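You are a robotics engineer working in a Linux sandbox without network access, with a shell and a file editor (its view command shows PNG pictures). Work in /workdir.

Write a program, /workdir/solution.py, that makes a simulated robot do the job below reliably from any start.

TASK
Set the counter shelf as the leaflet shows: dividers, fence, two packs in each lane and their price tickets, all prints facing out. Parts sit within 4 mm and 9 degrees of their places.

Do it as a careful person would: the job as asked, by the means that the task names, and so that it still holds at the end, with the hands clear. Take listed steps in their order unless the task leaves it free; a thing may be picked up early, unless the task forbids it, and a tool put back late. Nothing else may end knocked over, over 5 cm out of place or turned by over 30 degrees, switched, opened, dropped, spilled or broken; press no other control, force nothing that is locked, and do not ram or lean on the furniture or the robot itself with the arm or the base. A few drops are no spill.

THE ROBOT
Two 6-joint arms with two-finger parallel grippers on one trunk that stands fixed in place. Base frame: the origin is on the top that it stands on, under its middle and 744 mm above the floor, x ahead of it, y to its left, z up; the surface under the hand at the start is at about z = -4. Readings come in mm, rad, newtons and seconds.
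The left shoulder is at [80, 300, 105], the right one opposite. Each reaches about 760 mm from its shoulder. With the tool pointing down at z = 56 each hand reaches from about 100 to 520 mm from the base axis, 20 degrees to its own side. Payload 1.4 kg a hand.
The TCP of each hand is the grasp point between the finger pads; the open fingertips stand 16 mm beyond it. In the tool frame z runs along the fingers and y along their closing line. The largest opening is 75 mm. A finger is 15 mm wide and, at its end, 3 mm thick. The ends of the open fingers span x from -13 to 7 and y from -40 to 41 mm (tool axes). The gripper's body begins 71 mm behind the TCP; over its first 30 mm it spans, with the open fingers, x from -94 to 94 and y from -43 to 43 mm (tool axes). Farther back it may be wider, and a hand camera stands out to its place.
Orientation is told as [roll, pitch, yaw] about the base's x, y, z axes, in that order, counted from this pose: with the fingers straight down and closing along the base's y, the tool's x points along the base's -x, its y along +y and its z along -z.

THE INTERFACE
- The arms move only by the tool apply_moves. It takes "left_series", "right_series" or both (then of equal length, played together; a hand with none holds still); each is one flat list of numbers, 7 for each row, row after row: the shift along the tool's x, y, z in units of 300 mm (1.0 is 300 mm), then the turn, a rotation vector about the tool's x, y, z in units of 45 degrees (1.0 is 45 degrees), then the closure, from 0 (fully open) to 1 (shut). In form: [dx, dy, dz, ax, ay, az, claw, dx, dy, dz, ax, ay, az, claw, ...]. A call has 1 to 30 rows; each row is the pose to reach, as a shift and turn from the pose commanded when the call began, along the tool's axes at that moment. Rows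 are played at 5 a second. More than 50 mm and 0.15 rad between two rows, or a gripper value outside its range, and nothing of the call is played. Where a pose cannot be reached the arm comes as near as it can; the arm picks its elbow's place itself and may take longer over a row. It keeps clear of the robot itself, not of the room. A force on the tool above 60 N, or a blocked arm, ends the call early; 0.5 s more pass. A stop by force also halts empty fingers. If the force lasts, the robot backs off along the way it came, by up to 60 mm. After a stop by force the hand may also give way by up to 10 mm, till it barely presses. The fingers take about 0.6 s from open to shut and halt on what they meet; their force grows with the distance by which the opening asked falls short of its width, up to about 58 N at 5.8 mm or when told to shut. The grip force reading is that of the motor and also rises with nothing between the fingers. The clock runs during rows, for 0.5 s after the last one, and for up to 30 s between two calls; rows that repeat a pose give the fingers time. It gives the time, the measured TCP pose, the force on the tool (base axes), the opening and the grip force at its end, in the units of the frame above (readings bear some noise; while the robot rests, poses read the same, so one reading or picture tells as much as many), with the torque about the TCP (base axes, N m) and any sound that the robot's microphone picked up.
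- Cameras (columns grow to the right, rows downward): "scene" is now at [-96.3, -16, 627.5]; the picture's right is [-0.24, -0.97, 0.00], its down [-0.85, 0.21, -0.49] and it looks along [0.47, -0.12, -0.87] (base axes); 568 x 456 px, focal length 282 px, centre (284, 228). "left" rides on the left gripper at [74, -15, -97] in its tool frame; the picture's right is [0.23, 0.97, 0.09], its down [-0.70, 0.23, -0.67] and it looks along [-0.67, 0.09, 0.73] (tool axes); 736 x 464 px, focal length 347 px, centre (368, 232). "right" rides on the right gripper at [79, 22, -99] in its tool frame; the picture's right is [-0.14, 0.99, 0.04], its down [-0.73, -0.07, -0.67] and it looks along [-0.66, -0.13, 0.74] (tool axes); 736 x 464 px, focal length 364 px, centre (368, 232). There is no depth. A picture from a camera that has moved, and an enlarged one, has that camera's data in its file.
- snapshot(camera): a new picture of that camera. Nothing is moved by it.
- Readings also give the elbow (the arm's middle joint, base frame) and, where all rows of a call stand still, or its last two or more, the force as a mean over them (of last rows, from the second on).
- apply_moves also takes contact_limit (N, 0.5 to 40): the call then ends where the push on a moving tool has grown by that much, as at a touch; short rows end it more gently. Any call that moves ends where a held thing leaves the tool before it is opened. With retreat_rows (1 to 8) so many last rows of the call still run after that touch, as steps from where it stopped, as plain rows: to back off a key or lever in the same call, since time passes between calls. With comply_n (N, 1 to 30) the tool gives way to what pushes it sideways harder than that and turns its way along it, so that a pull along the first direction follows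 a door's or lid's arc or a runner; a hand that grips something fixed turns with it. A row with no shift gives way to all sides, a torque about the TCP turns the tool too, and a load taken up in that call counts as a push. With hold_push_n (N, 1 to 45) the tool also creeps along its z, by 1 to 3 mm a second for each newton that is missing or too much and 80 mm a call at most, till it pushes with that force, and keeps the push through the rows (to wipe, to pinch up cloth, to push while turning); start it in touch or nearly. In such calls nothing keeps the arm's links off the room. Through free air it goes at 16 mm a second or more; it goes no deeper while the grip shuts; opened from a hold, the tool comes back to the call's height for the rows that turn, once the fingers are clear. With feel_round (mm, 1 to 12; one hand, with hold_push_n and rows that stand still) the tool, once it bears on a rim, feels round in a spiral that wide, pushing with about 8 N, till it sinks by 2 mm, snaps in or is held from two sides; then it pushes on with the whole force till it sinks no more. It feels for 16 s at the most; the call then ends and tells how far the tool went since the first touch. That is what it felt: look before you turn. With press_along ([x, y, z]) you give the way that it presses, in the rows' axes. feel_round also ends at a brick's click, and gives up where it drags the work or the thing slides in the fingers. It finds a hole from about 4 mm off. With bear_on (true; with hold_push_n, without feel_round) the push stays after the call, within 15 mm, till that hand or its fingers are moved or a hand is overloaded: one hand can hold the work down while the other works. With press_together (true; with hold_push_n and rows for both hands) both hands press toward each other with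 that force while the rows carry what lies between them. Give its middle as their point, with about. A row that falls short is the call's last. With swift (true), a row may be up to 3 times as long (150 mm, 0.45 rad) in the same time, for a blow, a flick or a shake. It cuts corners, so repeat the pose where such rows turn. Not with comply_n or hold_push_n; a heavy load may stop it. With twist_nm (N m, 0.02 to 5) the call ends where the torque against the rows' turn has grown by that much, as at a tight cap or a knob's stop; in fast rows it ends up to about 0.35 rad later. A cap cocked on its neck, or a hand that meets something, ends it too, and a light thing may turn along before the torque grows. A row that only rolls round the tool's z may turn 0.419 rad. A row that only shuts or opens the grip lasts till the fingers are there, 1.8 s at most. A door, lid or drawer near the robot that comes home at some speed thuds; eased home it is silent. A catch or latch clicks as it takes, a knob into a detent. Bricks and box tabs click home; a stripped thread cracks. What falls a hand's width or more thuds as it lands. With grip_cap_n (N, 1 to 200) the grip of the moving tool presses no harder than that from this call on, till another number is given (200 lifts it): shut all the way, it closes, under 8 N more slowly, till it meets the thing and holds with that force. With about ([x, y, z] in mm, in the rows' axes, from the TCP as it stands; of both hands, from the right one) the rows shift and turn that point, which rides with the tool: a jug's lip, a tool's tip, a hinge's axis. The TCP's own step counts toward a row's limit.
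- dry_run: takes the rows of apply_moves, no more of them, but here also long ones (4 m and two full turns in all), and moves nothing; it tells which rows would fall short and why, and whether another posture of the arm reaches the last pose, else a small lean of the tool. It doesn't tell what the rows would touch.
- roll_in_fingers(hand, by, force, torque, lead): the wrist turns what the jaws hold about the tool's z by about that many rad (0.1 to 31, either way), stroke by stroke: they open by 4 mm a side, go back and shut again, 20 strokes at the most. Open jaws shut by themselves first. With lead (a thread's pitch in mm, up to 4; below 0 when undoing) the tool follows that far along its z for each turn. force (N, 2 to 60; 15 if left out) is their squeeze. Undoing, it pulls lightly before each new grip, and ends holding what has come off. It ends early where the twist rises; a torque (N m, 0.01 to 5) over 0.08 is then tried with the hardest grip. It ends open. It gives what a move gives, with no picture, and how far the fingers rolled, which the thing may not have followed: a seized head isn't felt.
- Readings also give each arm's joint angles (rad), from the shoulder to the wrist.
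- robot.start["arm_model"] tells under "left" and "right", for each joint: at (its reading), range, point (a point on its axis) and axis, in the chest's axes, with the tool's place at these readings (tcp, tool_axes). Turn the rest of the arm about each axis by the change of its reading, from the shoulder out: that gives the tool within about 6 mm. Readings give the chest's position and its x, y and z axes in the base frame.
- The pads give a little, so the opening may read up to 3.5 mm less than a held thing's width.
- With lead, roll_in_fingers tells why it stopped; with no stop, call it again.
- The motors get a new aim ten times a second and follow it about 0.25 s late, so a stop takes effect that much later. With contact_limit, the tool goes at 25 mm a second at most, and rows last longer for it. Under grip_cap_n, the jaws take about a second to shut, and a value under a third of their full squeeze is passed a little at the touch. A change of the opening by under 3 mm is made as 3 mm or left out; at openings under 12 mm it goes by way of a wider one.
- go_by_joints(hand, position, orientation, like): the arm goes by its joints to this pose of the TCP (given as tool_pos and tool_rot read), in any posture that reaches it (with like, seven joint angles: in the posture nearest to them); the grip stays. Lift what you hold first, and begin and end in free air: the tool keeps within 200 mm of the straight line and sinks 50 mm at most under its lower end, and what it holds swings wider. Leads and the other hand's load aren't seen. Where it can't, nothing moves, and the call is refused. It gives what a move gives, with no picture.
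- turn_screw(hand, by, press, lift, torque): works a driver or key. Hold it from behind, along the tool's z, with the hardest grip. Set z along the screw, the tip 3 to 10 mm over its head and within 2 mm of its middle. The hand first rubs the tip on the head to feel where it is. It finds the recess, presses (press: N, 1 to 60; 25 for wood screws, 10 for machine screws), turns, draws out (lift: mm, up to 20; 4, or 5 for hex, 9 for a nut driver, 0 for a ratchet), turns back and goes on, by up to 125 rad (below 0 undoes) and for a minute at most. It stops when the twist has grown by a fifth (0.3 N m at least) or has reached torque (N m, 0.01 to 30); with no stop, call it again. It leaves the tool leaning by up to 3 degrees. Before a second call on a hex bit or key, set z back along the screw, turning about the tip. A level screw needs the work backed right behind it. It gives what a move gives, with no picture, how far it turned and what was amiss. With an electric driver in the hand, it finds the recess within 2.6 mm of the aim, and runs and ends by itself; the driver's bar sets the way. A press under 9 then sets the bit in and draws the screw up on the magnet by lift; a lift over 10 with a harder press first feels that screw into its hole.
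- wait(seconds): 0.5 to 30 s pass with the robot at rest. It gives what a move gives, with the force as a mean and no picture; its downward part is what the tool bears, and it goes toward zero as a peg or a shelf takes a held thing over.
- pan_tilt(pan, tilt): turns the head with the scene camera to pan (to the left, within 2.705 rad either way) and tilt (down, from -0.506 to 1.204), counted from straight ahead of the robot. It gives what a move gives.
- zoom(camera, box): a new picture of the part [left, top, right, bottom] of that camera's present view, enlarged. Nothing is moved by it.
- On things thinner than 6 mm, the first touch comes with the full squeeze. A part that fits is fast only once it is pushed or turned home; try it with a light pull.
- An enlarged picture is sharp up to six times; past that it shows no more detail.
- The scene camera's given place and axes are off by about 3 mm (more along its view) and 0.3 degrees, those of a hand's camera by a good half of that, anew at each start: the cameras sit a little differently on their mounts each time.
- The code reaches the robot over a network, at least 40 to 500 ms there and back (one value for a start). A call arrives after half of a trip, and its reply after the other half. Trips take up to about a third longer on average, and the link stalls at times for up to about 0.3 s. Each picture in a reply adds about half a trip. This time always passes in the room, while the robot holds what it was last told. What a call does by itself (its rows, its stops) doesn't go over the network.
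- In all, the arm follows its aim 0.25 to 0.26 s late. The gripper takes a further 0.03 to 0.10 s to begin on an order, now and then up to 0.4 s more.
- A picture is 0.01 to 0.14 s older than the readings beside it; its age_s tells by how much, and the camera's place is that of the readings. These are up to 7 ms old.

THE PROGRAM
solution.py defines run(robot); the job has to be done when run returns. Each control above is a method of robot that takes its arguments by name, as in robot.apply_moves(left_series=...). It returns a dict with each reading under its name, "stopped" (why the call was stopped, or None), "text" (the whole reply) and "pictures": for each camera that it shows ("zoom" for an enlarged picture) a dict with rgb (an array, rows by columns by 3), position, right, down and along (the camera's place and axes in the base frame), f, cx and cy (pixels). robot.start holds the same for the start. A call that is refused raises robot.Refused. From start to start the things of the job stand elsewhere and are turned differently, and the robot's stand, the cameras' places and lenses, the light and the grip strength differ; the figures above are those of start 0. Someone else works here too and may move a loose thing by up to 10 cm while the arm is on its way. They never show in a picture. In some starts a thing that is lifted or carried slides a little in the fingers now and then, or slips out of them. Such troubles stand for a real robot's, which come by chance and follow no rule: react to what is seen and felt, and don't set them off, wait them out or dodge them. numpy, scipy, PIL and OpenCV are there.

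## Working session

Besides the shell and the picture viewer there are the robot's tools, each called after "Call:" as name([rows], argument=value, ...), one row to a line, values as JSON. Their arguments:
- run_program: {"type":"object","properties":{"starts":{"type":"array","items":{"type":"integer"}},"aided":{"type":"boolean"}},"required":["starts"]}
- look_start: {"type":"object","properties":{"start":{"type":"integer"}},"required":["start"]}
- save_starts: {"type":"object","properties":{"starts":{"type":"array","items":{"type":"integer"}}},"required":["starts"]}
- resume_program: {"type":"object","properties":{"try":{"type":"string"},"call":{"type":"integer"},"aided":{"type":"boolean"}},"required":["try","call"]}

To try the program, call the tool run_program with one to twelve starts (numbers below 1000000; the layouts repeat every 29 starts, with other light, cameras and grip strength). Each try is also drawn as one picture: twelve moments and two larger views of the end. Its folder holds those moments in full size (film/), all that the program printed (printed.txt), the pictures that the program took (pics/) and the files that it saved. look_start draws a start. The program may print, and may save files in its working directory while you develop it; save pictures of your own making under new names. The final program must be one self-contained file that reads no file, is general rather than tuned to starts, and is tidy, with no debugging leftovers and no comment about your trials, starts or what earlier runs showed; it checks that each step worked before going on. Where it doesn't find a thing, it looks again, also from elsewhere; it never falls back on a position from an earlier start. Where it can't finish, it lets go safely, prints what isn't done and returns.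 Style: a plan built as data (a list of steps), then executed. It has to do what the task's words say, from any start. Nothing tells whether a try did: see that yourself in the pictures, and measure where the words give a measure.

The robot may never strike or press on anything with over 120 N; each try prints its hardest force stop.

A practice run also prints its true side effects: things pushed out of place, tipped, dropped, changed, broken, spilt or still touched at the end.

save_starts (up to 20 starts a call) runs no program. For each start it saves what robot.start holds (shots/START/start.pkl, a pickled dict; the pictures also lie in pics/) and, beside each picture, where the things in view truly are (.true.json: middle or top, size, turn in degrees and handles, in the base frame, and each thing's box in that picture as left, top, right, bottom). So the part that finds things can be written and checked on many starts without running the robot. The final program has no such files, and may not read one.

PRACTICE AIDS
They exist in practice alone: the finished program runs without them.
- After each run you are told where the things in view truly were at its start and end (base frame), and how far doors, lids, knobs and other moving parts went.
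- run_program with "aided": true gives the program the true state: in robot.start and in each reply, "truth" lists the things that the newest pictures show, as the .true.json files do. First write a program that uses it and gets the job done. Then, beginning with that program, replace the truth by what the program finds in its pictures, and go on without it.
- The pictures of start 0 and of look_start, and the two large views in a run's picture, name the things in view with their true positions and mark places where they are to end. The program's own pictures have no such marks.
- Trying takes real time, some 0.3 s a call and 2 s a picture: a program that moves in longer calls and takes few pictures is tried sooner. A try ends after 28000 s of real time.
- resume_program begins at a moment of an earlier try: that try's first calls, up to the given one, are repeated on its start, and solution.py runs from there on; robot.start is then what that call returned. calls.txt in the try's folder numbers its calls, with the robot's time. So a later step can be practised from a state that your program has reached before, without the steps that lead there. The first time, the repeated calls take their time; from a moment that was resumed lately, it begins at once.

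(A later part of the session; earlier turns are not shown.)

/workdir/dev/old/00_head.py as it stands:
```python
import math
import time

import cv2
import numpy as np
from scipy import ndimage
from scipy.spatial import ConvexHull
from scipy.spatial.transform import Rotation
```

```bash
cd /workdir && wc -l src/* && ls dev exp runs | head -120
```

```text
   12 src/00_head.py
  143 src/10_kin.py
  108 src/20_shapes.py
  108 src/22_things.py
   47 src/24_body.py
  257 src/30_vision.py
  183 src/40_survey.py
  154 src/45_world.py
   79 src/50_arm.py
  230 src/60_plan.py
  131 src/70_rig.py
  339 src/75_work.py
  100 src/80_job.py
 1891 total
dev:
a3.py
armerr.py
ba.py
cache
d1.py
d6.py
d7.py
ed.py
fit0.pkl
fit1.pkl
ld.py
lg.sh
lib.py
m.py
mk.sh
mkd.sh
mm.py
mont.py
n1.py
o1.py
o2.py
o3.py
o4.py
o5.py
o6.py
old
p1.py
p2.py
par.sh
s1.py
s2.py
s3.py
s4.py
s5.py
s6.py
s7.py
s8.py
shelfp.py
sum.py
sv.py
tr.py
truth.pkl
tt.py
w1.py
w2.py
w3.py

exp:
base.py
dbg.py
e1.py
e2.py
e3.py
e4.py
e5.py
e6.py

runs:
002_start1
004_start16
006_start16
007_start16
008_start1
008_start16
009_start16
009_start9
010_start0
010_start1
010_start10
010_start11
010_start2
010_start3
010_start4
010_start5
010_start6
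010_start7
010_start8
010_start9
011_start14
012_start14
013_start0
013_start1
013_start2
013_start3
013_start4
013_start5
013_start6
013_start7
013_start8
013_start9
014_start14
015_start10
015_start11
015_start12
015_start13
015_start15
015_start16
015_start17
015_start18
015_start34
015_start7
016_start19
016_start20
016_start21
016_start22
016_start23
016_start24
016_start25
016_start26
016_start27
016_start28
017_start16
018_start16
019_start16
020_start16
021_start16
021_start22
021_start5
021_start9
```

```bash
cd /workdir && cat src/75_work.py src/80_job.py
```

```text
# ---------------------------------------------------------------------------
# Looking round, taking and placing
# ---------------------------------------------------------------------------

GRIP_FORCE = {"pack": 14, "divider": 35, "fence": 45, "ticket": 30}
WEIGHT = {"pack": 0.9, "divider": 0.2, "fence": 0.4, "ticket": 0.1}
# From this height on a part is so far in its slot that it slides home when it is let go.
SLIDES_HOME = {"divider": 6.0, "fence": 6.5, "ticket": 3.5}
# Where to aim, along and across a part, at each try to set it down.
AIMS = ((0, 0, 0), (0, 0, 0), (0, 1.2, 0), (0, -1.2, 0), (1.8, 0, 0), (-1.8, 0, 0))


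class Worker:
    def __init__(self, robot):
        self.rig, self.world = Rig(robot), World()
        self.random = np.random.default_rng(0)
        self.unseen = np.ones(GRID[::10, ::10].shape[:2])
        self.move = self.held = None  # the move in hand, and its part's pose in the tool's frame
        self.way_out = None  # the shift that frees the hand, while it is among things

    # Going about

    def go(self, arm, goal, margin=24.0):
        """Take one arm to a posture; the other one is parked first."""
        for other in self.rig.arms:
            if other is not arm and goal is not PARKED and way_length([other.q, PARKED]) > 40:
                self.go(other, PARKED)
        load = Boxes() if self.held is None else self.move.part.body(self.held)
        route = Room(self.world, arm).route(arm.q, goal, arm.opening, load, margin)
        if route is None:
            raise Setback(f"the {arm.hand} arm finds no free way")
        self.rig.travel(arm, route)

    def line(self, arm, goal, pivot, step):
        """Postures on the straight way of the tool to a pose. Out of reach, it leans about the pivot (tool frame)."""
        start, postures = arm.tool(arm.q), []
        distance, angle = gap(start, goal)
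        for share in np.linspace(0, 1, 2 + int(max(distance, 150 * angle) / step))[1:]:
            tool = between(start @ pose(pivot), goal @ pose(pivot), share)
            postures.append(arm.reach_leaning(tool @ pose(-pivot), tool[:3, 3], 0.4, 0.015))
        if any(q is None for q in postures):
            raise Setback(f"the {arm.hand} arm can't reach")
        return postures

    # Looking

    def survey(self):
        """Find whatever is missing: with the scene camera, and then with the hands' cameras."""
        world = self.world
        for arm in self.rig.arms:
            self.go(arm, PARKED)
        for aside in (PARKED, STRETCHED):
            if aside is PARKED or world.missing or not world.lanes:
                for arm in self.rig.arms:
                    self.rig.travel(arm, [arm.q, aside])
                view, overview = self.rig.scene_views()
                world.take_in_fixtures(world.balance(view), overview)
                if world.lanes and world.shelf.at is not None:
                    self.take_in(view, 0.1)
        for arm in self.rig.arms:
            self.rig.travel(arm, [arm.q, PARKED])
        if world.shelf.at is None or not world.lanes:
            raise Setback("the shelf or its leaflet is not to be seen")
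        for _ in range(6):
            if world.missing:
                self.search()

    def take_in(self, view, left):
        self.world.take_in_parts(view)
        points = level(TABLE + 40, 10)
        self.unseen[view.sees(points.reshape(-1, 3), bodies(self.world.known)).reshape(self.unseen.shape)] *= left

    def search(self):
        """Look with a hand's camera where a missing part is likeliest to be."""
        world, points = self.world, level(TABLE + 40, 10)
        weights = self.unseen * np.exp(-(np.linalg.norm(points - world.shelf.at[:3, 3], axis=-1) / 330) ** 2)
        if any(part.kind != "pack" for part in world.missing):
            weights *= 1 + 30 * world.racks[::10, ::10]
        weights[shadow(bodies((world.shelf, world.leaflet)) + world.walls, TABLE)[::10, ::10] | (points[..., 0] < -60)] = 0
        points, weights = points[weights > 0.02 * weights.max()], weights[weights > 0.02 * weights.max()]
        blockers = bodies(world.known)

        def merit(view, *_):
            return weights @ (view.sees(points, blockers, 30) & (np.linalg.norm(points - view.eye, axis=1) < 420))

        self.take_in(self.look_from_best(self.rig.arms, merit), 0.05)

    def lookouts(self, arm, merit):
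        """Postures with the hand well above everything, the best first, each with its merit."""
        out = []
        for q in self.random.uniform((-2, -0.6, 0.9, 0.7, -0.5, -1.9), (2, 0.7, 1.9, 1.45, 0.5, 1.9), (1200, 6)):
            tool = arm.tool(q)
            if 180 < tool[2, 3] < 280 and tool[2, 2] < -0.6:
                out.append((merit(View(self.rig.pictures[arm.hand], arm.camera(q), POLE), arm, q), q))
        room, margin = Room(self.world, arm), 35 if arm.sightings else 59
        return ((value, q) for value, q in sorted(out, key=lambda each: -each[0])
                if np.all(room.gaps([q], arm.opening) >= (0, margin, margin - 3, 40, 10)))

    def look_from_best(self, arms, merit):
        _, q, arm = max(((*next(self.lookouts(arm, merit), (-1, PARKED)), arm) for arm in arms), key=lambda each: each[0])
        self.calibrate(arm)
        self.go(arm, q)
        return self.look(arm)

    def calibrate(self, arm):
        """Let an arm learn where it truly is, by looking at the known things from varied postures."""
        rows = self.world.scenery().rows[::12, :3]

        def merit(view, *_):
            return np.sum(view.shows(rows, 50) / np.linalg.norm(rows - view.eye, axis=1).clip(330) ** 2)

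        for _ in range(10):
            if arm.sightings >= 5:
                return
            good = [q for _, q in itertools.islice(self.lookouts(arm, merit), 1 + 10 * arm.sightings)] or [READY]
            self.go(arm, max(good, key=lambda q: np.linalg.norm(arm.doubt(q)[:3])), 30 if arm.sightings else 50)
            self.look(arm)
        raise Setback(f"the {arm.hand} arm can't tell where it is")

    def look(self, arm):
        """The hand's view, set right by the known things in it."""
        view = self.rig.hand_view(arm)
        load = Boxes() if self.held is None else self.move.part.body(arm.tool(arm.q) @ self.held).grown(3)
        arm.locate(view, arm.q, self.world.scenery(), load)
        return self.world.balance(view)

    def look_at_shelf(self, arm):
        """The hand's view, set right by the shelf alone."""
        view, shelf = self.look(arm), self.world.shelf
        load = Boxes() if self.held is None else self.move.part.body(arm.tool(arm.q) @ self.held)
        fit = Fit([view], shelf.shape, shelf.at, shelf.scale, freedom((1.5,) * 3, (0.004,) * 3),
                  arm.tool(arm.q)[:3, 3], (load + bodies(self.world.parts)).grown(1.5)).refine((3, 2, 2))
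        if fit.support < 0.4:
            raise Setback("the hand's camera doesn't find the shelf")
        view.move_to(shelf.at @ inverse(fit.at) @ view.at)
        arm.slack = shelf.at @ inverse(fit.at) @ arm.slack
        return view

    def watch_shelf(self):
        """Follow the shelf with the scene camera, whose view is returned."""
        world, shelf, before = self.world, self.world.shelf, self.world.shelf.at
        view = self.rig.close_view(shelf.body().grown(10))
        fit = Fit([view], shelf.shape, shelf.at, shelf.scale, freedom((2, 2, 0), (0, 0, 0.01)),
                  blockers=bodies(world.parts).grown(1.5)).search(500, 2)
        if fit.seen > 100 and fit.support < 0.55:
            view = world.balance(self.rig.close_view(shelf.body().grown(90)))
            fit = find_shelf(view, shelf, (shelf.scale,)) or fit
        if fit.seen > 100 and fit.support >= 0.55:
            world.move_shelf(fit.at)
        distance, angle = gap(before, shelf.at)
        if distance + 140 * angle > 5:
            raise Setback("the shelf has been moved")
        return view

    def refit(self, part, views, spread, guesses=()):
        """Correct a resting part's pose by these views. Returns whether they show it there."""
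        blockers = bodies(self.world.known, [part])
        loose = freedom((spread, spread, 0.8), (0.005, 0.005, spread / 2 / part.half[0]))
        fit = max((Fit(views, part.shape, at, part.scale, loose, blockers=blockers).search(800, 3)
                   for at in guesses or [part.at]), key=lambda each: each.merit)
        if fit.support < 0.45 or paint(views[0], part, fit.at, blockers, 6)[0] < 0.5:
            return False
        self.world.put(part, fit.at)
        return True

    def check_facing(self, part):
        """Make sure which side of a part is its front, by a look at its face."""
        blockers = bodies(self.world.known, [part])

        def merit(view, *_):
            eye, top = apply(inverse(part.at), view.eye), apply(part.at, SIGNS[1::2] * part.half * (1, 1, 0.3))
            return view.sees(top, blockers, 40).all() * abs(eye[1]) / (eye @ eye)

        for _ in range(4):
            if part.kind not in PRINTED_STRIPS or part.front > 0.7:
                return
            view = self.look_from_best(self.rig.arms, merit)
            self.world.note_facing(view, [each for each in self.world.loose if each.front < 0.7
                                          and each.kind in PRINTED_STRIPS and self.refit(each, [view], 1.5)])

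    # Handling

    def take(self, move):
        """Go to a part, close in on it by the hand's camera, grip it and lift it clear."""
        arm, part, grip, world = move.arm, move.part, move.grip, self.world
        self.move = move
        self.go(arm, self.postures(move.source)[1])
        self.watch_shelf()
        self.open_at(move.source)
        self.find_again(3.5)
        self.way_out = UP * (grip.depth + 20)
        for height in (grip.depth + 6, 0):
            for _ in range(3):
                self.rig.settle(arm, self.line(arm, shifted(part.at @ grip.tool, UP * height), FINGERTIP, 4))
                self.find_again(1.5)
                off = (inverse(arm.tool(arm.q)) @ shifted(part.at @ grip.tool, UP * height))[:3, 3]
                if np.all(np.abs(off) < (3, 2 if height else 1.3, 2.5)):
                    break
        held = inverse(arm.tool(arm.q)) @ part.at
        self.rig.open_to(arm, 0, GRIP_FORCE[part.kind])
        if not self.fingers_hold():
            self.open_at(move.source)
            raise Setback(f"the fingers missed the {part}")
        planned = inverse(grip.tool)
        swing = vector_of(held[:3, :3] @ planned[:3, :3].T)[1]
        self.held, tool = pose(held[:3, 3] * (1, 0, 1), rot_y(swing) @ planned[:3, :3]), arm.tool(arm.q)
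        world.put(part, None)
        self.rig.bear(arm, WEIGHT[part.kind])
        self.rig.settle(arm, self.line(arm, shifted(tool, move.source.entry), self.foot, 3))
        self.rig.follow(arm, self.line(arm, shifted(tool, move.source.hover), self.foot, 8))
        self.way_out = None

    def postures(self, site):
        postures = site.postures(self.move.arm, self.move.grip, 0.0)
        if postures is None:
            raise Setback(f"the {self.move.arm.hand} arm can't reach")
        return postures

    def open_at(self, site):
        """Open the fingers as far as the room at this site allows."""
        arm, width = self.move.arm, self.move.grip.width
        space = Room(self.world, arm, [self.move.part]).gaps(self.postures(site)[:2], width + LEAST_PLAY)[:, 1].min()
        self.rig.open_to(arm, width + np.clip(space + LEAST_PLAY / 2, LEAST_PLAY, MOST_PLAY))

    def find_again(self, spread):
        """Check with the hand's camera that the part to be taken is where the move has it."""
        arm, part, planned = self.move.arm, self.move.part, self.move.part.at
        view = self.look(arm)
        if not self.refit(part, [view], spread):
            self.world.put(part, None)
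            raise Setback(f"the {part} is not where it was")
        self.world.note_facing(view, [part])
        if gap(planned, part.at)[1] > 1:
            raise Setback(f"the {part} faces the other way")

    def fingers_hold(self):
        width = self.move.grip.width
        return max(1.5, width - 5) < self.move.arm.opening < width + 3

    @property
    def foot(self):
        """The middle of the held part's underside, in the tool's frame."""
        return apply(self.held, -UP * self.move.part.half[2])

    def check_hold(self, views, spread):
        """Measure how the part lies in the fingers."""
        arm, part = self.move.arm, self.move.part
        tool = arm.tool(arm.q)
        loose = freedom((spread, 0.7, spread), (0.004, spread / 50, 0.004), axes=tool[:3, :3])
        fit = Fit(views, part.shape, tool @ self.held, part.scale, loose, tool[:3, 3], bodies(self.world.known))
        fit.search(600, 3)
        if fit.support < 0.45:
            raise Setback(f"the {part} is not seen in the fingers")
        self.held = inverse(tool) @ fit.at

    def views_at(self, site):
        """The hand's view and the scene camera's view of a site."""
        if site.seat is None:
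            return [self.look(self.move.arm), self.rig.close_view(self.move.part.body(site.at).grown(70))]
        scene = self.watch_shelf()
        return [self.look_at_shelf(self.move.arm), scene]

    def goal(self, shift):
        """The pose of the tool that has the held part so far from its target."""
        site = self.move.target
        return shifted((site.at if site.seat is None else self.world.shelf.at @ site.seat) @ inverse(self.held), shift)

    def misses(self, shift):
        """How far each corner of the held part's foot is off this goal: along, across and up."""
        arm, corners = self.move.arm, apply(self.held, SIGNS[::2] * self.move.part.half)
        return (apply(arm.tool(arm.q), corners) - apply(self.goal(shift), corners)) @ self.move.target.at[:3, :3]

    def line_up(self, aside):
        arm, site = self.move.arm, self.move.target
        for _ in range(4):
            self.rig.settle(arm, self.line(arm, self.goal(site.entry + aside), self.foot, 4))
            self.check_hold(self.views_at(site), 0.7)
            if np.all(np.abs(self.misses(site.entry + aside)) < ((1.3, 1.0, 4) if site.slotted else (2, 2, 5))):
                return

    def lower(self, start, aside):
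        """Lower the held part till it bears. Returns whether it is down."""
        arm, site = self.move.arm, self.move.target
        self.way_out = site.entry
        for height in (*np.linspace(start, -1, 2 + int(start / 11))[1:], -4):
            lag = self.rig.glide(arm, self.line(arm, self.goal(height * UP + aside), self.foot, 2.5))[2]
            if lag > 7 or height + lag < 1.5:
                break
        self.check_hold(self.views_at(site), 0.7)
        return self.misses(0 * UP)[:, 2].max() < (SLIDES_HOME[self.move.part.kind] if site.slotted else 2.5)

    def set_down(self):
        arm, site = self.move.arm, self.move.target
        for aside in np.array(AIMS) @ site.at[:3, :3].T:
            self.line_up(aside)
            if self.lower(site.entry[2], aside):
                break
        else:
            raise Setback(f"the {self.move.part} doesn't go into its place")
        for _ in range(4):
            off = site.at[:3, :2] @ self.misses(0 * UP).mean(axis=0)[:2]
            if site.slotted or site.seat is None or np.linalg.norm(off) < 1.3:
                return
            aside = aside - 0.6 * off
            self.rig.glide(arm, self.line(arm, self.goal(7 * UP + aside), self.foot, 2.5))
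            self.lower(7, aside)

    def leave(self, move):
        """Carry the held part to the move's target, set it down there, let go and see that it stays."""
        world, arm, part, site = self.world, move.arm, move.part, move.target
        self.move = move
        self.go(arm, self.postures(site)[3])
        self.check_hold(self.views_at(site), 2.0)
        self.set_down()
        tool = arm.tool(arm.q)
        self.open_at(site)
        guesses = self.goal(0 * UP) @ self.held, tool @ self.held
        self.held = self.way_out = None
        self.rig.bear(arm, 0)
        world.put(part, guesses[0])
        self.rig.glide(arm, self.line(arm, shifted(tool, UP * (move.grip.depth + 20)), FINGERTIP, 3))
        views = self.views_at(site)
        if not self.refit(part, views, 0.5 if site.slotted else 1.5, guesses):
            world.put(part, None)
            raise Setback(f"the {part} didn't stay where it was put")
        world.note_facing(views[0], [part])

    def back_off(self):
        """After a setback, see whether the part is still held, and draw the hand out from among the things."""
        if self.held is not None and not self.fingers_hold():
            print(f"The {self.move.part} has slipped out of the fingers.")
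            self.held = None
            self.rig.bear(self.move.arm, 0)
        if self.way_out is not None:
            arm, way, self.way_out = self.move.arm, self.way_out, None
            with suppress(Setback):
                self.rig.glide(arm, self.line(arm, shifted(arm.tool(arm.q), way), FINGERTIP, 3))


# ---------------------------------------------------------------------------
# The plan
# ---------------------------------------------------------------------------

# How far off its place a part may seem: distance and angle, with room for the cameras' errors.
TOLERANCE = (2.8, math.radians(6))


@dataclass(eq=False)
class Step:
    """One part to be put at (x, y) of the shelf, turned by yaw."""
    kind: str
    colour: str
    x: float
    y: float
    yaw: float = 0.0

    def __str__(self):
        return f"{self.colour or ''} {self.kind}".strip()

    def candidates(self, world):
        return [part for part in world.parts if str(part) == str(self)]

    def seat(self, part):
        """The part's pose in the shelf's frame."""
        return pose(np.array([self.x, self.y, SEAT_LEVEL]) * part.scale + UP * part.half[2], rot_z(self.yaw))

    def met_by(self, part):
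        return str(part) == str(self) and part.seat is not None and any(
            np.all(np.less(gap(part.seat @ turn, self.seat(part)), TOLERANCE)) for turn in part.likenesses)

    def is_done(self, world):
        return any(map(self.met_by, world.parts))


def build_plan(lanes):
    """The leaflet's steps. In each row the low packs go first, so that the fingers find room beside the others."""
    lane_x = {colour: (lane - 1.5) * LANE_PITCH for lane, colour in enumerate(lanes)}
    plan = [Step("divider", None, x, DIVIDER_Y, math.pi / 2) for x in (-LANE_PITCH, 0, LANE_PITCH)]
    plan += [Step("fence", None, 0, FENCE_Y)]
    plan += [Step("pack", colour, lane_x[colour], y) for y in (BACK_ROW_Y, FRONT_ROW_Y)
             for colour in sorted(lanes, key=PACK_HEIGHT.get)]
    return plan + [Step("ticket", colour, lane_x[colour], TICKET_Y) for colour in lanes]


def advance(worker, step, plan):
    """Make one move toward the step's end."""
    world, arms = worker.world, worker.rig.arms
    worker.watch_shelf()
    if worker.held is None:
        parts = [part for part in step.candidates(world) if not any(each.met_by(part) for each in plan)]
        if all(part.at is None for part in parts) or world.missing:
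            worker.survey()
        parts = [part for part in parts if part.at is not None]
        if not parts:
            raise Setback(f"no {step} is to be seen")
        worker.check_facing(parts[0])
        move = choose_move(world, arms, parts, step.seat(parts[0]))
        if move is None:
            raise Setback(f"no way is found to bring the {step} to its place")
        if move.arm.sightings < 5:
            return worker.calibrate(move.arm)
        worker.take(move)
        worker.watch_shelf()
    else:
        move = choose_move(world, arms, [worker.move.part], step.seat(worker.move.part), worker.move)
        if move is None:
            raise Setback(f"no way is found to set the {step} down")
    worker.leave(move)


def carry_out(worker, step, plan):
    setbacks = 0
    for _ in range(12):
        if step.is_done(worker.world) or setbacks >= 4:
            break
        try:
            advance(worker, step, plan)
        except Setback as setback:
            print(f"Setback: {setback}.")
            setbacks += 1
            worker.back_off()
    return step.is_done(worker.world)


def run(robot):
    worker = Worker(robot)
    worker.rig.wake()
    for arm in worker.rig.arms:
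        q = worker.rig.aim[arm]
        worker.rig.travel(arm, [q, np.array([q[0], q[1] - 0.4, 1.25, 1.3, 0, q[5]]), PARKED])
    worker.survey()
    plan = build_plan(worker.world.lanes)
    for step in plan:
        if not carry_out(worker, step, plan) and worker.held is not None:
            break
    for arm in worker.rig.arms:
        worker.go(arm, PARKED)
```

```bash
cd /workdir && cat src/00_head.py src/10_kin.py src/20_shapes.py src/22_things.py src/24_body.py
```

```text
"""Set up the counter shelf as its leaflet shows: dividers, fence, packs and price tickets."""

import itertools
import math
from contextlib import suppress
from dataclasses import dataclass
from functools import cache, cached_property

import cv2
import numpy as np
from scipy import ndimage
from scipy.spatial.transform import Rotation


# ---------------------------------------------------------------------------
# Poses and arm kinematics
# ---------------------------------------------------------------------------
# A pose is a 4 x 4 matrix in mm. A posture is (azimuth, shoulder, elbow, wrist
# pitch, wrist yaw, roll), counted the same way for both arms.

HANDS = ("left", "right")
ARM_BASE = {"left": np.array([60.0, 300.0, 105.0]), "right": np.array([60.0, -300.0, 105.0])}
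SHOULDER_OUT, UPPER_ARM, FOREARM, FOREARM_BEND, WRIST_LINK = 20.0, 264.03, 252.24, 0.2402, 74.0
WRIST_TO_TCP = np.array([44.0, 0.0, 166.3])
Q_LOW = np.array([-2.583, -1.536, 0.035, -1.536, -1.536, -2.059])
Q_HIGH = np.array([2.583, 2.059, 3.054, 1.536, 1.536, 2.059])
TOOL_DOWN = np.diag([-1.0, 1.0, -1.0])
UP = np.array([0.0, 0.0, 1.0])


def rot_x(a):
    c, s = math.cos(a), math.sin(a)
    return np.array([[1, 0, 0], [0, c, -s], [0, s, c]])


def rot_y(a):
    c, s = math.cos(a), math.sin(a)
    return np.array([[c, 0, s], [0, 1, 0], [-s, 0, c]])


def rot_z(a):
    c, s = math.cos(a), math.sin(a)
    return np.array([[c, -s, 0], [s, c, 0], [0, 0, 1]])


def rot_of(vector):
    return cv2.Rodrigues(np.asarray(vector, float))[0]


def vector_of(rotation):
    return Rotation.from_matrix(rotation).as_rotvec()


def pose(position=(0, 0, 0), rotation=np.eye(3)):
    out = np.eye(4)
    out[:3, :3], out[:3, 3] = rotation, position
    return out


def inverse(p):
    return pose(-p[:3, :3].T @ p[:3, 3], p[:3, :3].T)


def apply(p, points):
    return np.asarray(points, float) @ p[:3, :3].T + p[:3, 3]


def shifted(p, shift):
    return pose(p[:3, 3] + shift, p[:3, :3])


def between(a, b, share):
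    turn = vector_of(a[:3, :3].T @ b[:3, :3])
    return pose(a[:3, 3] + share * (b[:3, 3] - a[:3, 3]), a[:3, :3] @ rot_of(share * turn))


def gap(a, b):
    """Distance and angle between two poses."""
    return (float(np.linalg.norm(a[:3, 3] - b[:3, 3])),
            float(np.linalg.norm(vector_of(a[:3, :3].T @ b[:3, :3]))))


def wrap(angle):
    return (angle + math.pi) % (2 * math.pi) - math.pi


def unit(vector):
    return vector / np.maximum(np.linalg.norm(vector, axis=-1, keepdims=True), 1e-9)


def yaw_of(p):
    return math.atan2(p[1, 0], p[0, 0])


def chain(hand, q):
    """A point on each joint's axis, the axes, and the tool's pose."""
    plane = rot_z(q[0])
    out, side = plane[:, 0], plane[:, 1]

    def link(length, angle):
        return length * (out * math.sin(angle) + UP * math.cos(angle))

    pitch = q[1] + q[2] + q[3]
    shoulder = ARM_BASE[hand] + SHOULDER_OUT * out
    elbow = shoulder + link(UPPER_ARM, q[1])
    wrist = elbow + link(FOREARM, q[1] + q[2] - FOREARM_BEND)
    hub = wrist + link(WRIST_LINK, pitch)
    mount = plane @ rot_y(pitch - math.pi) @ rot_x(q[4])
    axes = mount @ rot_z(q[5]) @ TOOL_DOWN
    return (np.array([ARM_BASE[hand], shoulder, elbow, wrist, hub, hub]),
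            np.array([UP, side, side, side, mount[:, 0], mount[:, 2]]),
            pose(hub + axes @ WRIST_TO_TCP, axes))


def forward(hand, q):
    return chain(hand, q)[2]


def jacobian(hand, q):
    """Shift of the TCP and turn of the tool (base axes) for each joint."""
    points, axes, tool = chain(hand, q)
    return np.vstack([np.cross(axes, tool[:3, 3] - points).T, axes.T])


def posture(hand, tool, margin=0.0):
    """The posture that gives this tool pose, or None where a joint can't take it."""
    axes = tool[:3, :3]
    hub = tool[:3, 3] - axes @ WRIST_TO_TCP - ARM_BASE[hand]
    azimuth = math.atan2(hub[1], hub[0])
    local = rot_z(-azimuth) @ axes @ TOOL_DOWN
    wrist_yaw = -math.asin(max(-1.0, min(1.0, local[1, 2])))
    pitch = math.pi + math.atan2(local[0, 2], local[2, 2])
    roll = math.atan2(local[1, 0], local[1, 1])
    out = math.hypot(hub[0], hub[1]) - SHOULDER_OUT - WRIST_LINK * math.sin(pitch)
    up = hub[2] - WRIST_LINK * math.cos(pitch)
    cosine = (out * out + up * up - UPPER_ARM ** 2 - FOREARM ** 2) / (2 * UPPER_ARM * FOREARM)
    if abs(cosine) > 0.985:
        return None
    bend = math.acos(cosine)
    shoulder = math.atan2(out, up) - math.atan2(FOREARM * math.sin(bend), UPPER_ARM + FOREARM * cosine)
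    elbow = bend + FOREARM_BEND
    q = np.array([azimuth, shoulder, elbow, wrap(pitch - shoulder - elbow), wrist_yaw, roll])
    return q if np.all(q >= Q_LOW + margin) and np.all(q <= Q_HIGH - margin) else None


def steps_between(hand, start, goal):
    """Postures on the way from start to goal, each within one row of the last."""
    count = math.ceil(np.abs(goal - start).max() / 0.13)
    while True:
        path = np.linspace(start, goal, count + 1)
        tools = [forward(hand, q) for q in path]
        over = max((max(np.divide(gap(a, b), (36, 0.13))) for a, b in zip(tools, tools[1:])), default=0)
        if over <= 1:
            return path[1:]
        count = math.ceil(count * over)


# ---------------------------------------------------------------------------
# Boxes and shapes
# ---------------------------------------------------------------------------

SIGNS = np.array([(a, b, c) for a in (-1, 1) for b in (-1, 1) for c in (-1, 1)], float)


class Boxes:
    """Oriented boxes: their centres, their axes (as columns) and their half sizes."""

    def __init__(self, centres=(), axes=(), halves=()):
        self.centres, self.halves = np.reshape(centres, (-1, 3)), np.reshape(halves, (-1, 3))
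        self.axes = np.reshape(axes, (-1, 3, 3))

    def __len__(self):
        return len(self.centres)

    def __getitem__(self, which):
        return Boxes(self.centres[which], self.axes[which], self.halves[which])

    def __add__(self, other):
        return joined([self, other])

    def placed(self, at, scale=1.0):
        """The boxes at a pose, or at each pose of a stack in turn."""
        at = np.reshape(at, (-1, 1, 4, 4))
        centres = (at[..., :3, :3] @ (self.centres * scale)[..., None])[..., 0] + at[..., :3, 3]
        return Boxes(centres, at[..., :3, :3] @ self.axes, np.tile(self.halves * scale, (len(at), 1)))

    def grown(self, by):
        return Boxes(self.centres, self.axes, self.halves + by)

    def corners(self):
        return self.centres[:, None] + np.einsum("nij,nkj->nki", self.axes, SIGNS * self.halves[:, None])

    def hide(self, eye, points):
        """Whether the line of sight from the eye to each point passes through each box."""
        start = np.einsum("ni,nij->jn", eye - self.centres, self.axes)
        enter, leave = 0.0, 1.0
        for k in range(3):
            rate = 1 / ((points - eye) @ self.axes[:, :, k].T + 1e-9)
            middle, half = -start[k] * rate, self.halves[:, k] * np.abs(rate)
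            enter, leave = np.maximum(enter, middle - half), np.minimum(leave, middle + half)
        return enter < leave

    def clearance(self, other, enough):
        """How far each box is from the nearest of the others, up to `enough`; below 0 it overlaps."""
        spans = [np.einsum("nij,nj->ni", np.abs(each.axes), each.halves) for each in (self, other)]
        near = True
        for k in range(3):
            near &= (np.abs(self.centres[:, k, None] - other.centres[:, k])
                     < spans[0][:, k, None] + spans[1][:, k] + enough)
        mine, theirs = np.nonzero(near)
        a, b = self.axes[mine].transpose(0, 2, 1), other.axes[theirs].transpose(0, 2, 1)
        ways = np.concatenate([a, b, unit(np.cross(a[:, :, None], b[:, None]).reshape(-1, 9, 3) + 1e-6)], axis=1)
        apart_by = (np.abs(ways @ (self.centres[mine] - other.centres[theirs])[..., None])
                    - np.abs(ways @ self.axes[mine]) @ self.halves[mine][..., None]
                    - np.abs(ways @ other.axes[theirs]) @ other.halves[theirs][..., None])
        out = np.full(len(self), float(enough))
        np.minimum.at(out, mine, apart_by.max(axis=(1, 2), initial=-1e9))
        return out


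def joined(sets):
    sets = [Boxes(), *sets]
    return Boxes(*(np.concatenate([getattr(each, name) for each in sets]) for name in ("centres", "axes", "halves")))


def boxes(*spans):
    """Boxes from their ranges in x, y and z."""
    spans = np.array(spans, float)
    return Boxes(spans.mean(axis=2), [np.eye(3)] * len(spans), np.ptp(spans, axis=2) / 2)


class Shape:
    """A body of boxes, and points along the edges that show in a picture.

    Each row has the point, the edge's direction, the direction in which the picture is
    brighter (zero if unknown), the normal of a face that must be in sight (or zero), and
    the number of a box that does not hide it.
    """

    def __init__(self, body=Boxes(), rows=np.zeros((0, 13)), spacing=2.5):
        self.body, self.rows, self.spacing = body, rows, spacing

    def edge(self, a, b, bright=(0, 0, 0), facing=(0, 0, 0), within=-1):
        a, b = np.array(a, float), np.array(b, float)
        count = min(max(2, round(np.linalg.norm(b - a) / self.spacing)), 48)
        shares = (np.arange(count)[:, None] + 0.5) / count
        rest = np.tile([*unit(b - a), *bright, *facing, within], (count, 1))
        self.rows = np.vstack([self.rows, np.hstack([a + shares * (b - a), rest])])

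    def placed_rows(self, at, scale):
        rows = self.rows.copy()
        rows[:, :3] = apply(at, rows[:, :3] * scale)
        rows[:, 3:12] = (rows[:, 3:12].reshape(-1, 3) @ at[:3, :3].T).reshape(-1, 9)
        return rows

    def in_sight(self, view, at, scale=1.0, blockers=Boxes(), border=3):
        """The rows that this view shows, in the world's frame."""
        rows = self.placed_rows(at, scale)
        facing = np.einsum("ij,ij->i", rows[:, 9:12], unit(view.eye - rows[:, :3]))
        rows = rows[(facing >= 0.15 * rows[:, 9:12].any(axis=1)) & view.shows(rows[:, :3], border)]
        own = self.body.placed(at, scale).grown(-0.05).hide(view.eye, rows[:, :3])
        rows = rows[~(own & (rows[:, 12:] != np.arange(len(self.body)))).any(axis=1)]
        return rows[view.sees(rows[:, :3], blockers, border)]


# ---------------------------------------------------------------------------
# The things of the job
# ---------------------------------------------------------------------------
# Sizes are in mm at scale 1. Seen from its front, a thing's x runs to the right, y away
# and z up. A part's origin is its middle; the shelf's and the leaflet's lie on the table.

COLOURS = ("red", "orange", "yellow", "blue")
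PACK_HEIGHT = {"red": 78, "orange": 90, "yellow": 94, "blue": 86}
PLATE_SIZE = {"divider": (84, 4, 46), "fence": (270, 4, 34), "ticket": (46, 4, 34), "sign": (124.5, 3, 112)}
LANE_PITCH, SHELF_FLOOR, SEAT_LEVEL, SHELF_TOP, RACK_FLOOR, RACK_TOP = 68.0, 15.0, 16.0, 128.0, 6.0, 19.0
DIVIDER_Y, FENCE_Y, TICKET_Y, BACK_ROW_Y, FRONT_ROW_Y = 22.0, -28.6, -59.1, 43.5, 0.5
FENCE_STRIPE = ((10.1, 1), (14.4, -1))
LEAFLET_LEAN = math.radians(30)
HALF_TURN = pose(rotation=rot_z(math.pi))


def shelf_shape():
    shape = Shape(boxes([(-142.8, 142.8), (-69, 69), (3, SHELF_FLOOR)],
                        [(-139.5, 139.5), (65, 68.7), (SHELF_FLOOR, SHELF_TOP)]), spacing=3.5)

    def slot(x, y, half, top):
        shape.body += boxes([(x - half - 4.2, x + half + 4.2), (y - 6.6, y + 6.6), (SHELF_FLOOR, top)])
        own = len(shape.body) - 1
        for out, z, bright, lean, within in ((4.2, top, -1, 0, -1), (1.75, top, 1, 0, own), (0, top - 3.2, 1, 1, own)):
            a, b = half + out, 2.4 + out
            for side in (-1, 1):
                shape.edge((x - a, y + side * b, z), (x + a, y + side * b, z), (0, side * bright, lean),
                           (0, -0.8 * side * lean, 0.6 * lean), within)
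                shape.edge((x + side * a, y - b, z), (x + side * a, y + b, z), (side * bright, 0, lean),
                           (-0.8 * side * lean, 0, 0.6 * lean), within)

    slot(0, FENCE_Y, 135.8, 28.1)
    for lane in range(4):
        slot((lane - 1.5) * LANE_PITCH, TICKET_Y, 23.6, 25.1)
    shape.edge((-142.8, -69, SHELF_FLOOR), (142.8, -69, SHELF_FLOOR), (0, 1, 0), (0, -1, 0))
    for y in (65, 68.7):
        for z in (104.7, SHELF_TOP):
            shape.edge((-139.5, y, z), (139.5, y, z))
    for side in (-1, 1):
        shape.edge((-142.8, side * 69, 3), (142.8, side * 69, 3))
        for z in (3, SHELF_FLOOR):
            shape.edge((side * 142.8, -69, z), (side * 142.8, 69, z))
        for y in (65, 68.7):
            shape.edge((side * 139.5, y, 75), (side * 139.5, y, SHELF_TOP))
        shape.body += boxes([(side * 134, side * 138), (-21.9, 65), (SHELF_FLOOR, 50)])
        shape.body += boxes([(-2, 2), (0, 84), (-25, 0)]).placed(pose((side * 136, -21.9, 50), rot_x(0.28)))
        for x, bright in ((134, side), (138, -side)):
            shape.edge((side * x, -21.9, 50), (side * x, 65, 75), (bright, 0, 0))
            shape.edge((side * x, -21.9, 28), (side * x, -21.9, 50))
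    for x in (-LANE_PITCH, 0, LANE_PITCH):
        shape.body += boxes([(x - 4.5, x + 4.5), (56, 65), (SHELF_FLOOR, 43)],
                            [(x - 4.5, x + 4.5), (-21, -11), (SHELF_FLOOR, 28)])
    return shape


def leaflet_shape():
    shape = Shape(boxes([(-210, 210), (0.5, 3), (0, 300)]), spacing=6.0)
    for x in (-210, 210):
        shape.edge((x, 0, 0), (x, 0, 300))
    for x in (-201, -100.5, 0, 100.5, 201):
        shape.edge((x, 0, 7), (x, 0, 269.5))
    for half, z in ((210, 0), (201, 138.5), (201, 269.5), (210, 300)):
        shape.edge((-half, 0, z), (half, 0, z))
    return shape


def box_shape(size, rounding=0.0):
    """A box; one with rounded corners is white, and its top is brighter than what lies beside it."""
    half = np.array(size) / 2 - 0.15
    shape = Shape(Boxes((0, 0, 0), np.eye(3), half))
    for corner in SIGNS * half:
        for k in np.flatnonzero((corner < 0) & (half > rounding)):
            way = np.eye(3)[k]
            bright = (0, -np.sign(corner[1]) * (rounding > 0 and k == 0 and corner[2] > 0), 0)
            shape.edge(corner + way * rounding, corner + way * (2 * half[k] - rounding), bright)
    return shape


class Thing:
    """A thing and what is known of it: its pose, its hue, how sure its facing is, its pose in the shelf."""

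    def __init__(self, kind, colour=None, at=None, scale=1.0):
        self.kind, self.colour, self.at, self.scale = kind, colour, at, scale
        self.hue, self.front, self.seat = None, 0.0, None
        self.likenesses = (np.eye(4), HALF_TURN) if kind in ("divider", "fence") else (np.eye(4),)
        if kind in ("shelf", "leaflet"):
            self.shape = shelf_shape() if kind == "shelf" else leaflet_shape()
        else:
            self.shape = box_shape(PLATE_SIZE.get(kind) or (52, 38, PACK_HEIGHT[colour]), 7.0 * (kind == "divider"))
        if kind == "fence":
            for side, (z, bright) in itertools.product((-1, 1), FENCE_STRIPE):
                self.shape.edge((-134, 1.85 * side, z), (134, 1.85 * side, z), (0, 0, bright), (0, side, 0))

    def __str__(self):
        return f"{self.colour} {self.kind}" if self.colour in COLOURS else self.kind

    @property
    def half(self):
        return self.shape.body.halves[0] * self.scale

    def body(self, at=None):
        return self.shape.body.placed(self.at if at is None else at, self.scale)


def bodies(things, but=()):
    return joined(thing.body() for thing in things if thing.at is not None and thing not in but)


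# ---------------------------------------------------------------------------
# The robot's own body
# ---------------------------------------------------------------------------

FULL_OPENING = 75.0
# Slices of a finger from its tip on: range in z, back edge in x, thickness.
FINGER = (((9, 16), -10, 3), ((2, 9), -16, 4), ((-6, 2), -23, 5), ((-14, -6), -30, 6.5), ((-22, -14), -37, 10),
          ((-30, -22), -43, 14), ((-39, -30), -50, 18), ((-50, -39), -72, 23), ((-64, -50), -94, 24))
POLE = (boxes([(-46, 70), (-58, 58), (-20, 15)])
        + boxes([(-17, 17), (-17, 17), (0, 560)]).placed(pose((12, 0, 0), rot_y(-0.233))))


def gripper_body(opening, camera=None):
    """The gripper in the tool's frame; with the camera's place, also the camera on its stalk."""
    half = opening / 2
    spans = [[(back, 7), (side * half, side * (half + thick)), z] for z, back, thick in FINGER for side in (-1, 1)]
    spans += [[(-94, 8), (-43, 43), (-90, -70)], [(-94, 8), (-half - 24, half + 24), (-76, -64)],
              [(-75, -13), (-31, 31), (-200, -88)]]
    if camera is not None:
        spans += [[(c - 17, c + 17) for c in camera + (8, 0, -8)],
                  [(-13, camera[0]), (min(0, camera[1]) - 7, max(0, camera[1]) + 7), (camera[2] - 18, camera[2])]]
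    return boxes(*spans)


def stand_body(hand):
    return boxes([(-40, 40), (-102, 102), (-125, -88)]).placed(pose(ARM_BASE[hand]))


# The boxes of the links, each in the frame of the joint that carries it.
LINKS = boxes([(-42, 42), (-42, 42), (-88, -35)], [(-30, 55), (-45, 45), (-45, 35)],
              [(-30, 30), (-30, 30), (30, 230)], [(-36, 36), (-42, 42), (228, 300)],
              [(-90, 0), (-42, 42), (-25, 90)], [(-88, -32), (-28, 28), (90, 215)], [(-93, -27), (-40, 40), (212, 278)],
              [(-122, -30), (-33, 33), (30, 107)])
LINK_JOINTS = [0, 0, 1, 1, 2, 2, 2, 3]


def arm_body(hand, postures):
    """The links of an arm, without the gripper, in each of these postures."""
    frames = []
    for q in np.reshape(postures, (-1, 6)):
        joints, plane = chain(hand, q)[0], rot_z(q[0])
        frames.append([pose(joints[k], plane @ rot_y(q[1:k + 1].sum())) for k in range(4)])
    frames = np.array(frames)[:, LINK_JOINTS]
    return Boxes((frames[..., :3, :3] @ LINKS.centres[..., None])[..., 0] + frames[..., :3, 3],
                 frames[..., :3, :3], np.tile(LINKS.halves, (len(frames), 1)))
```

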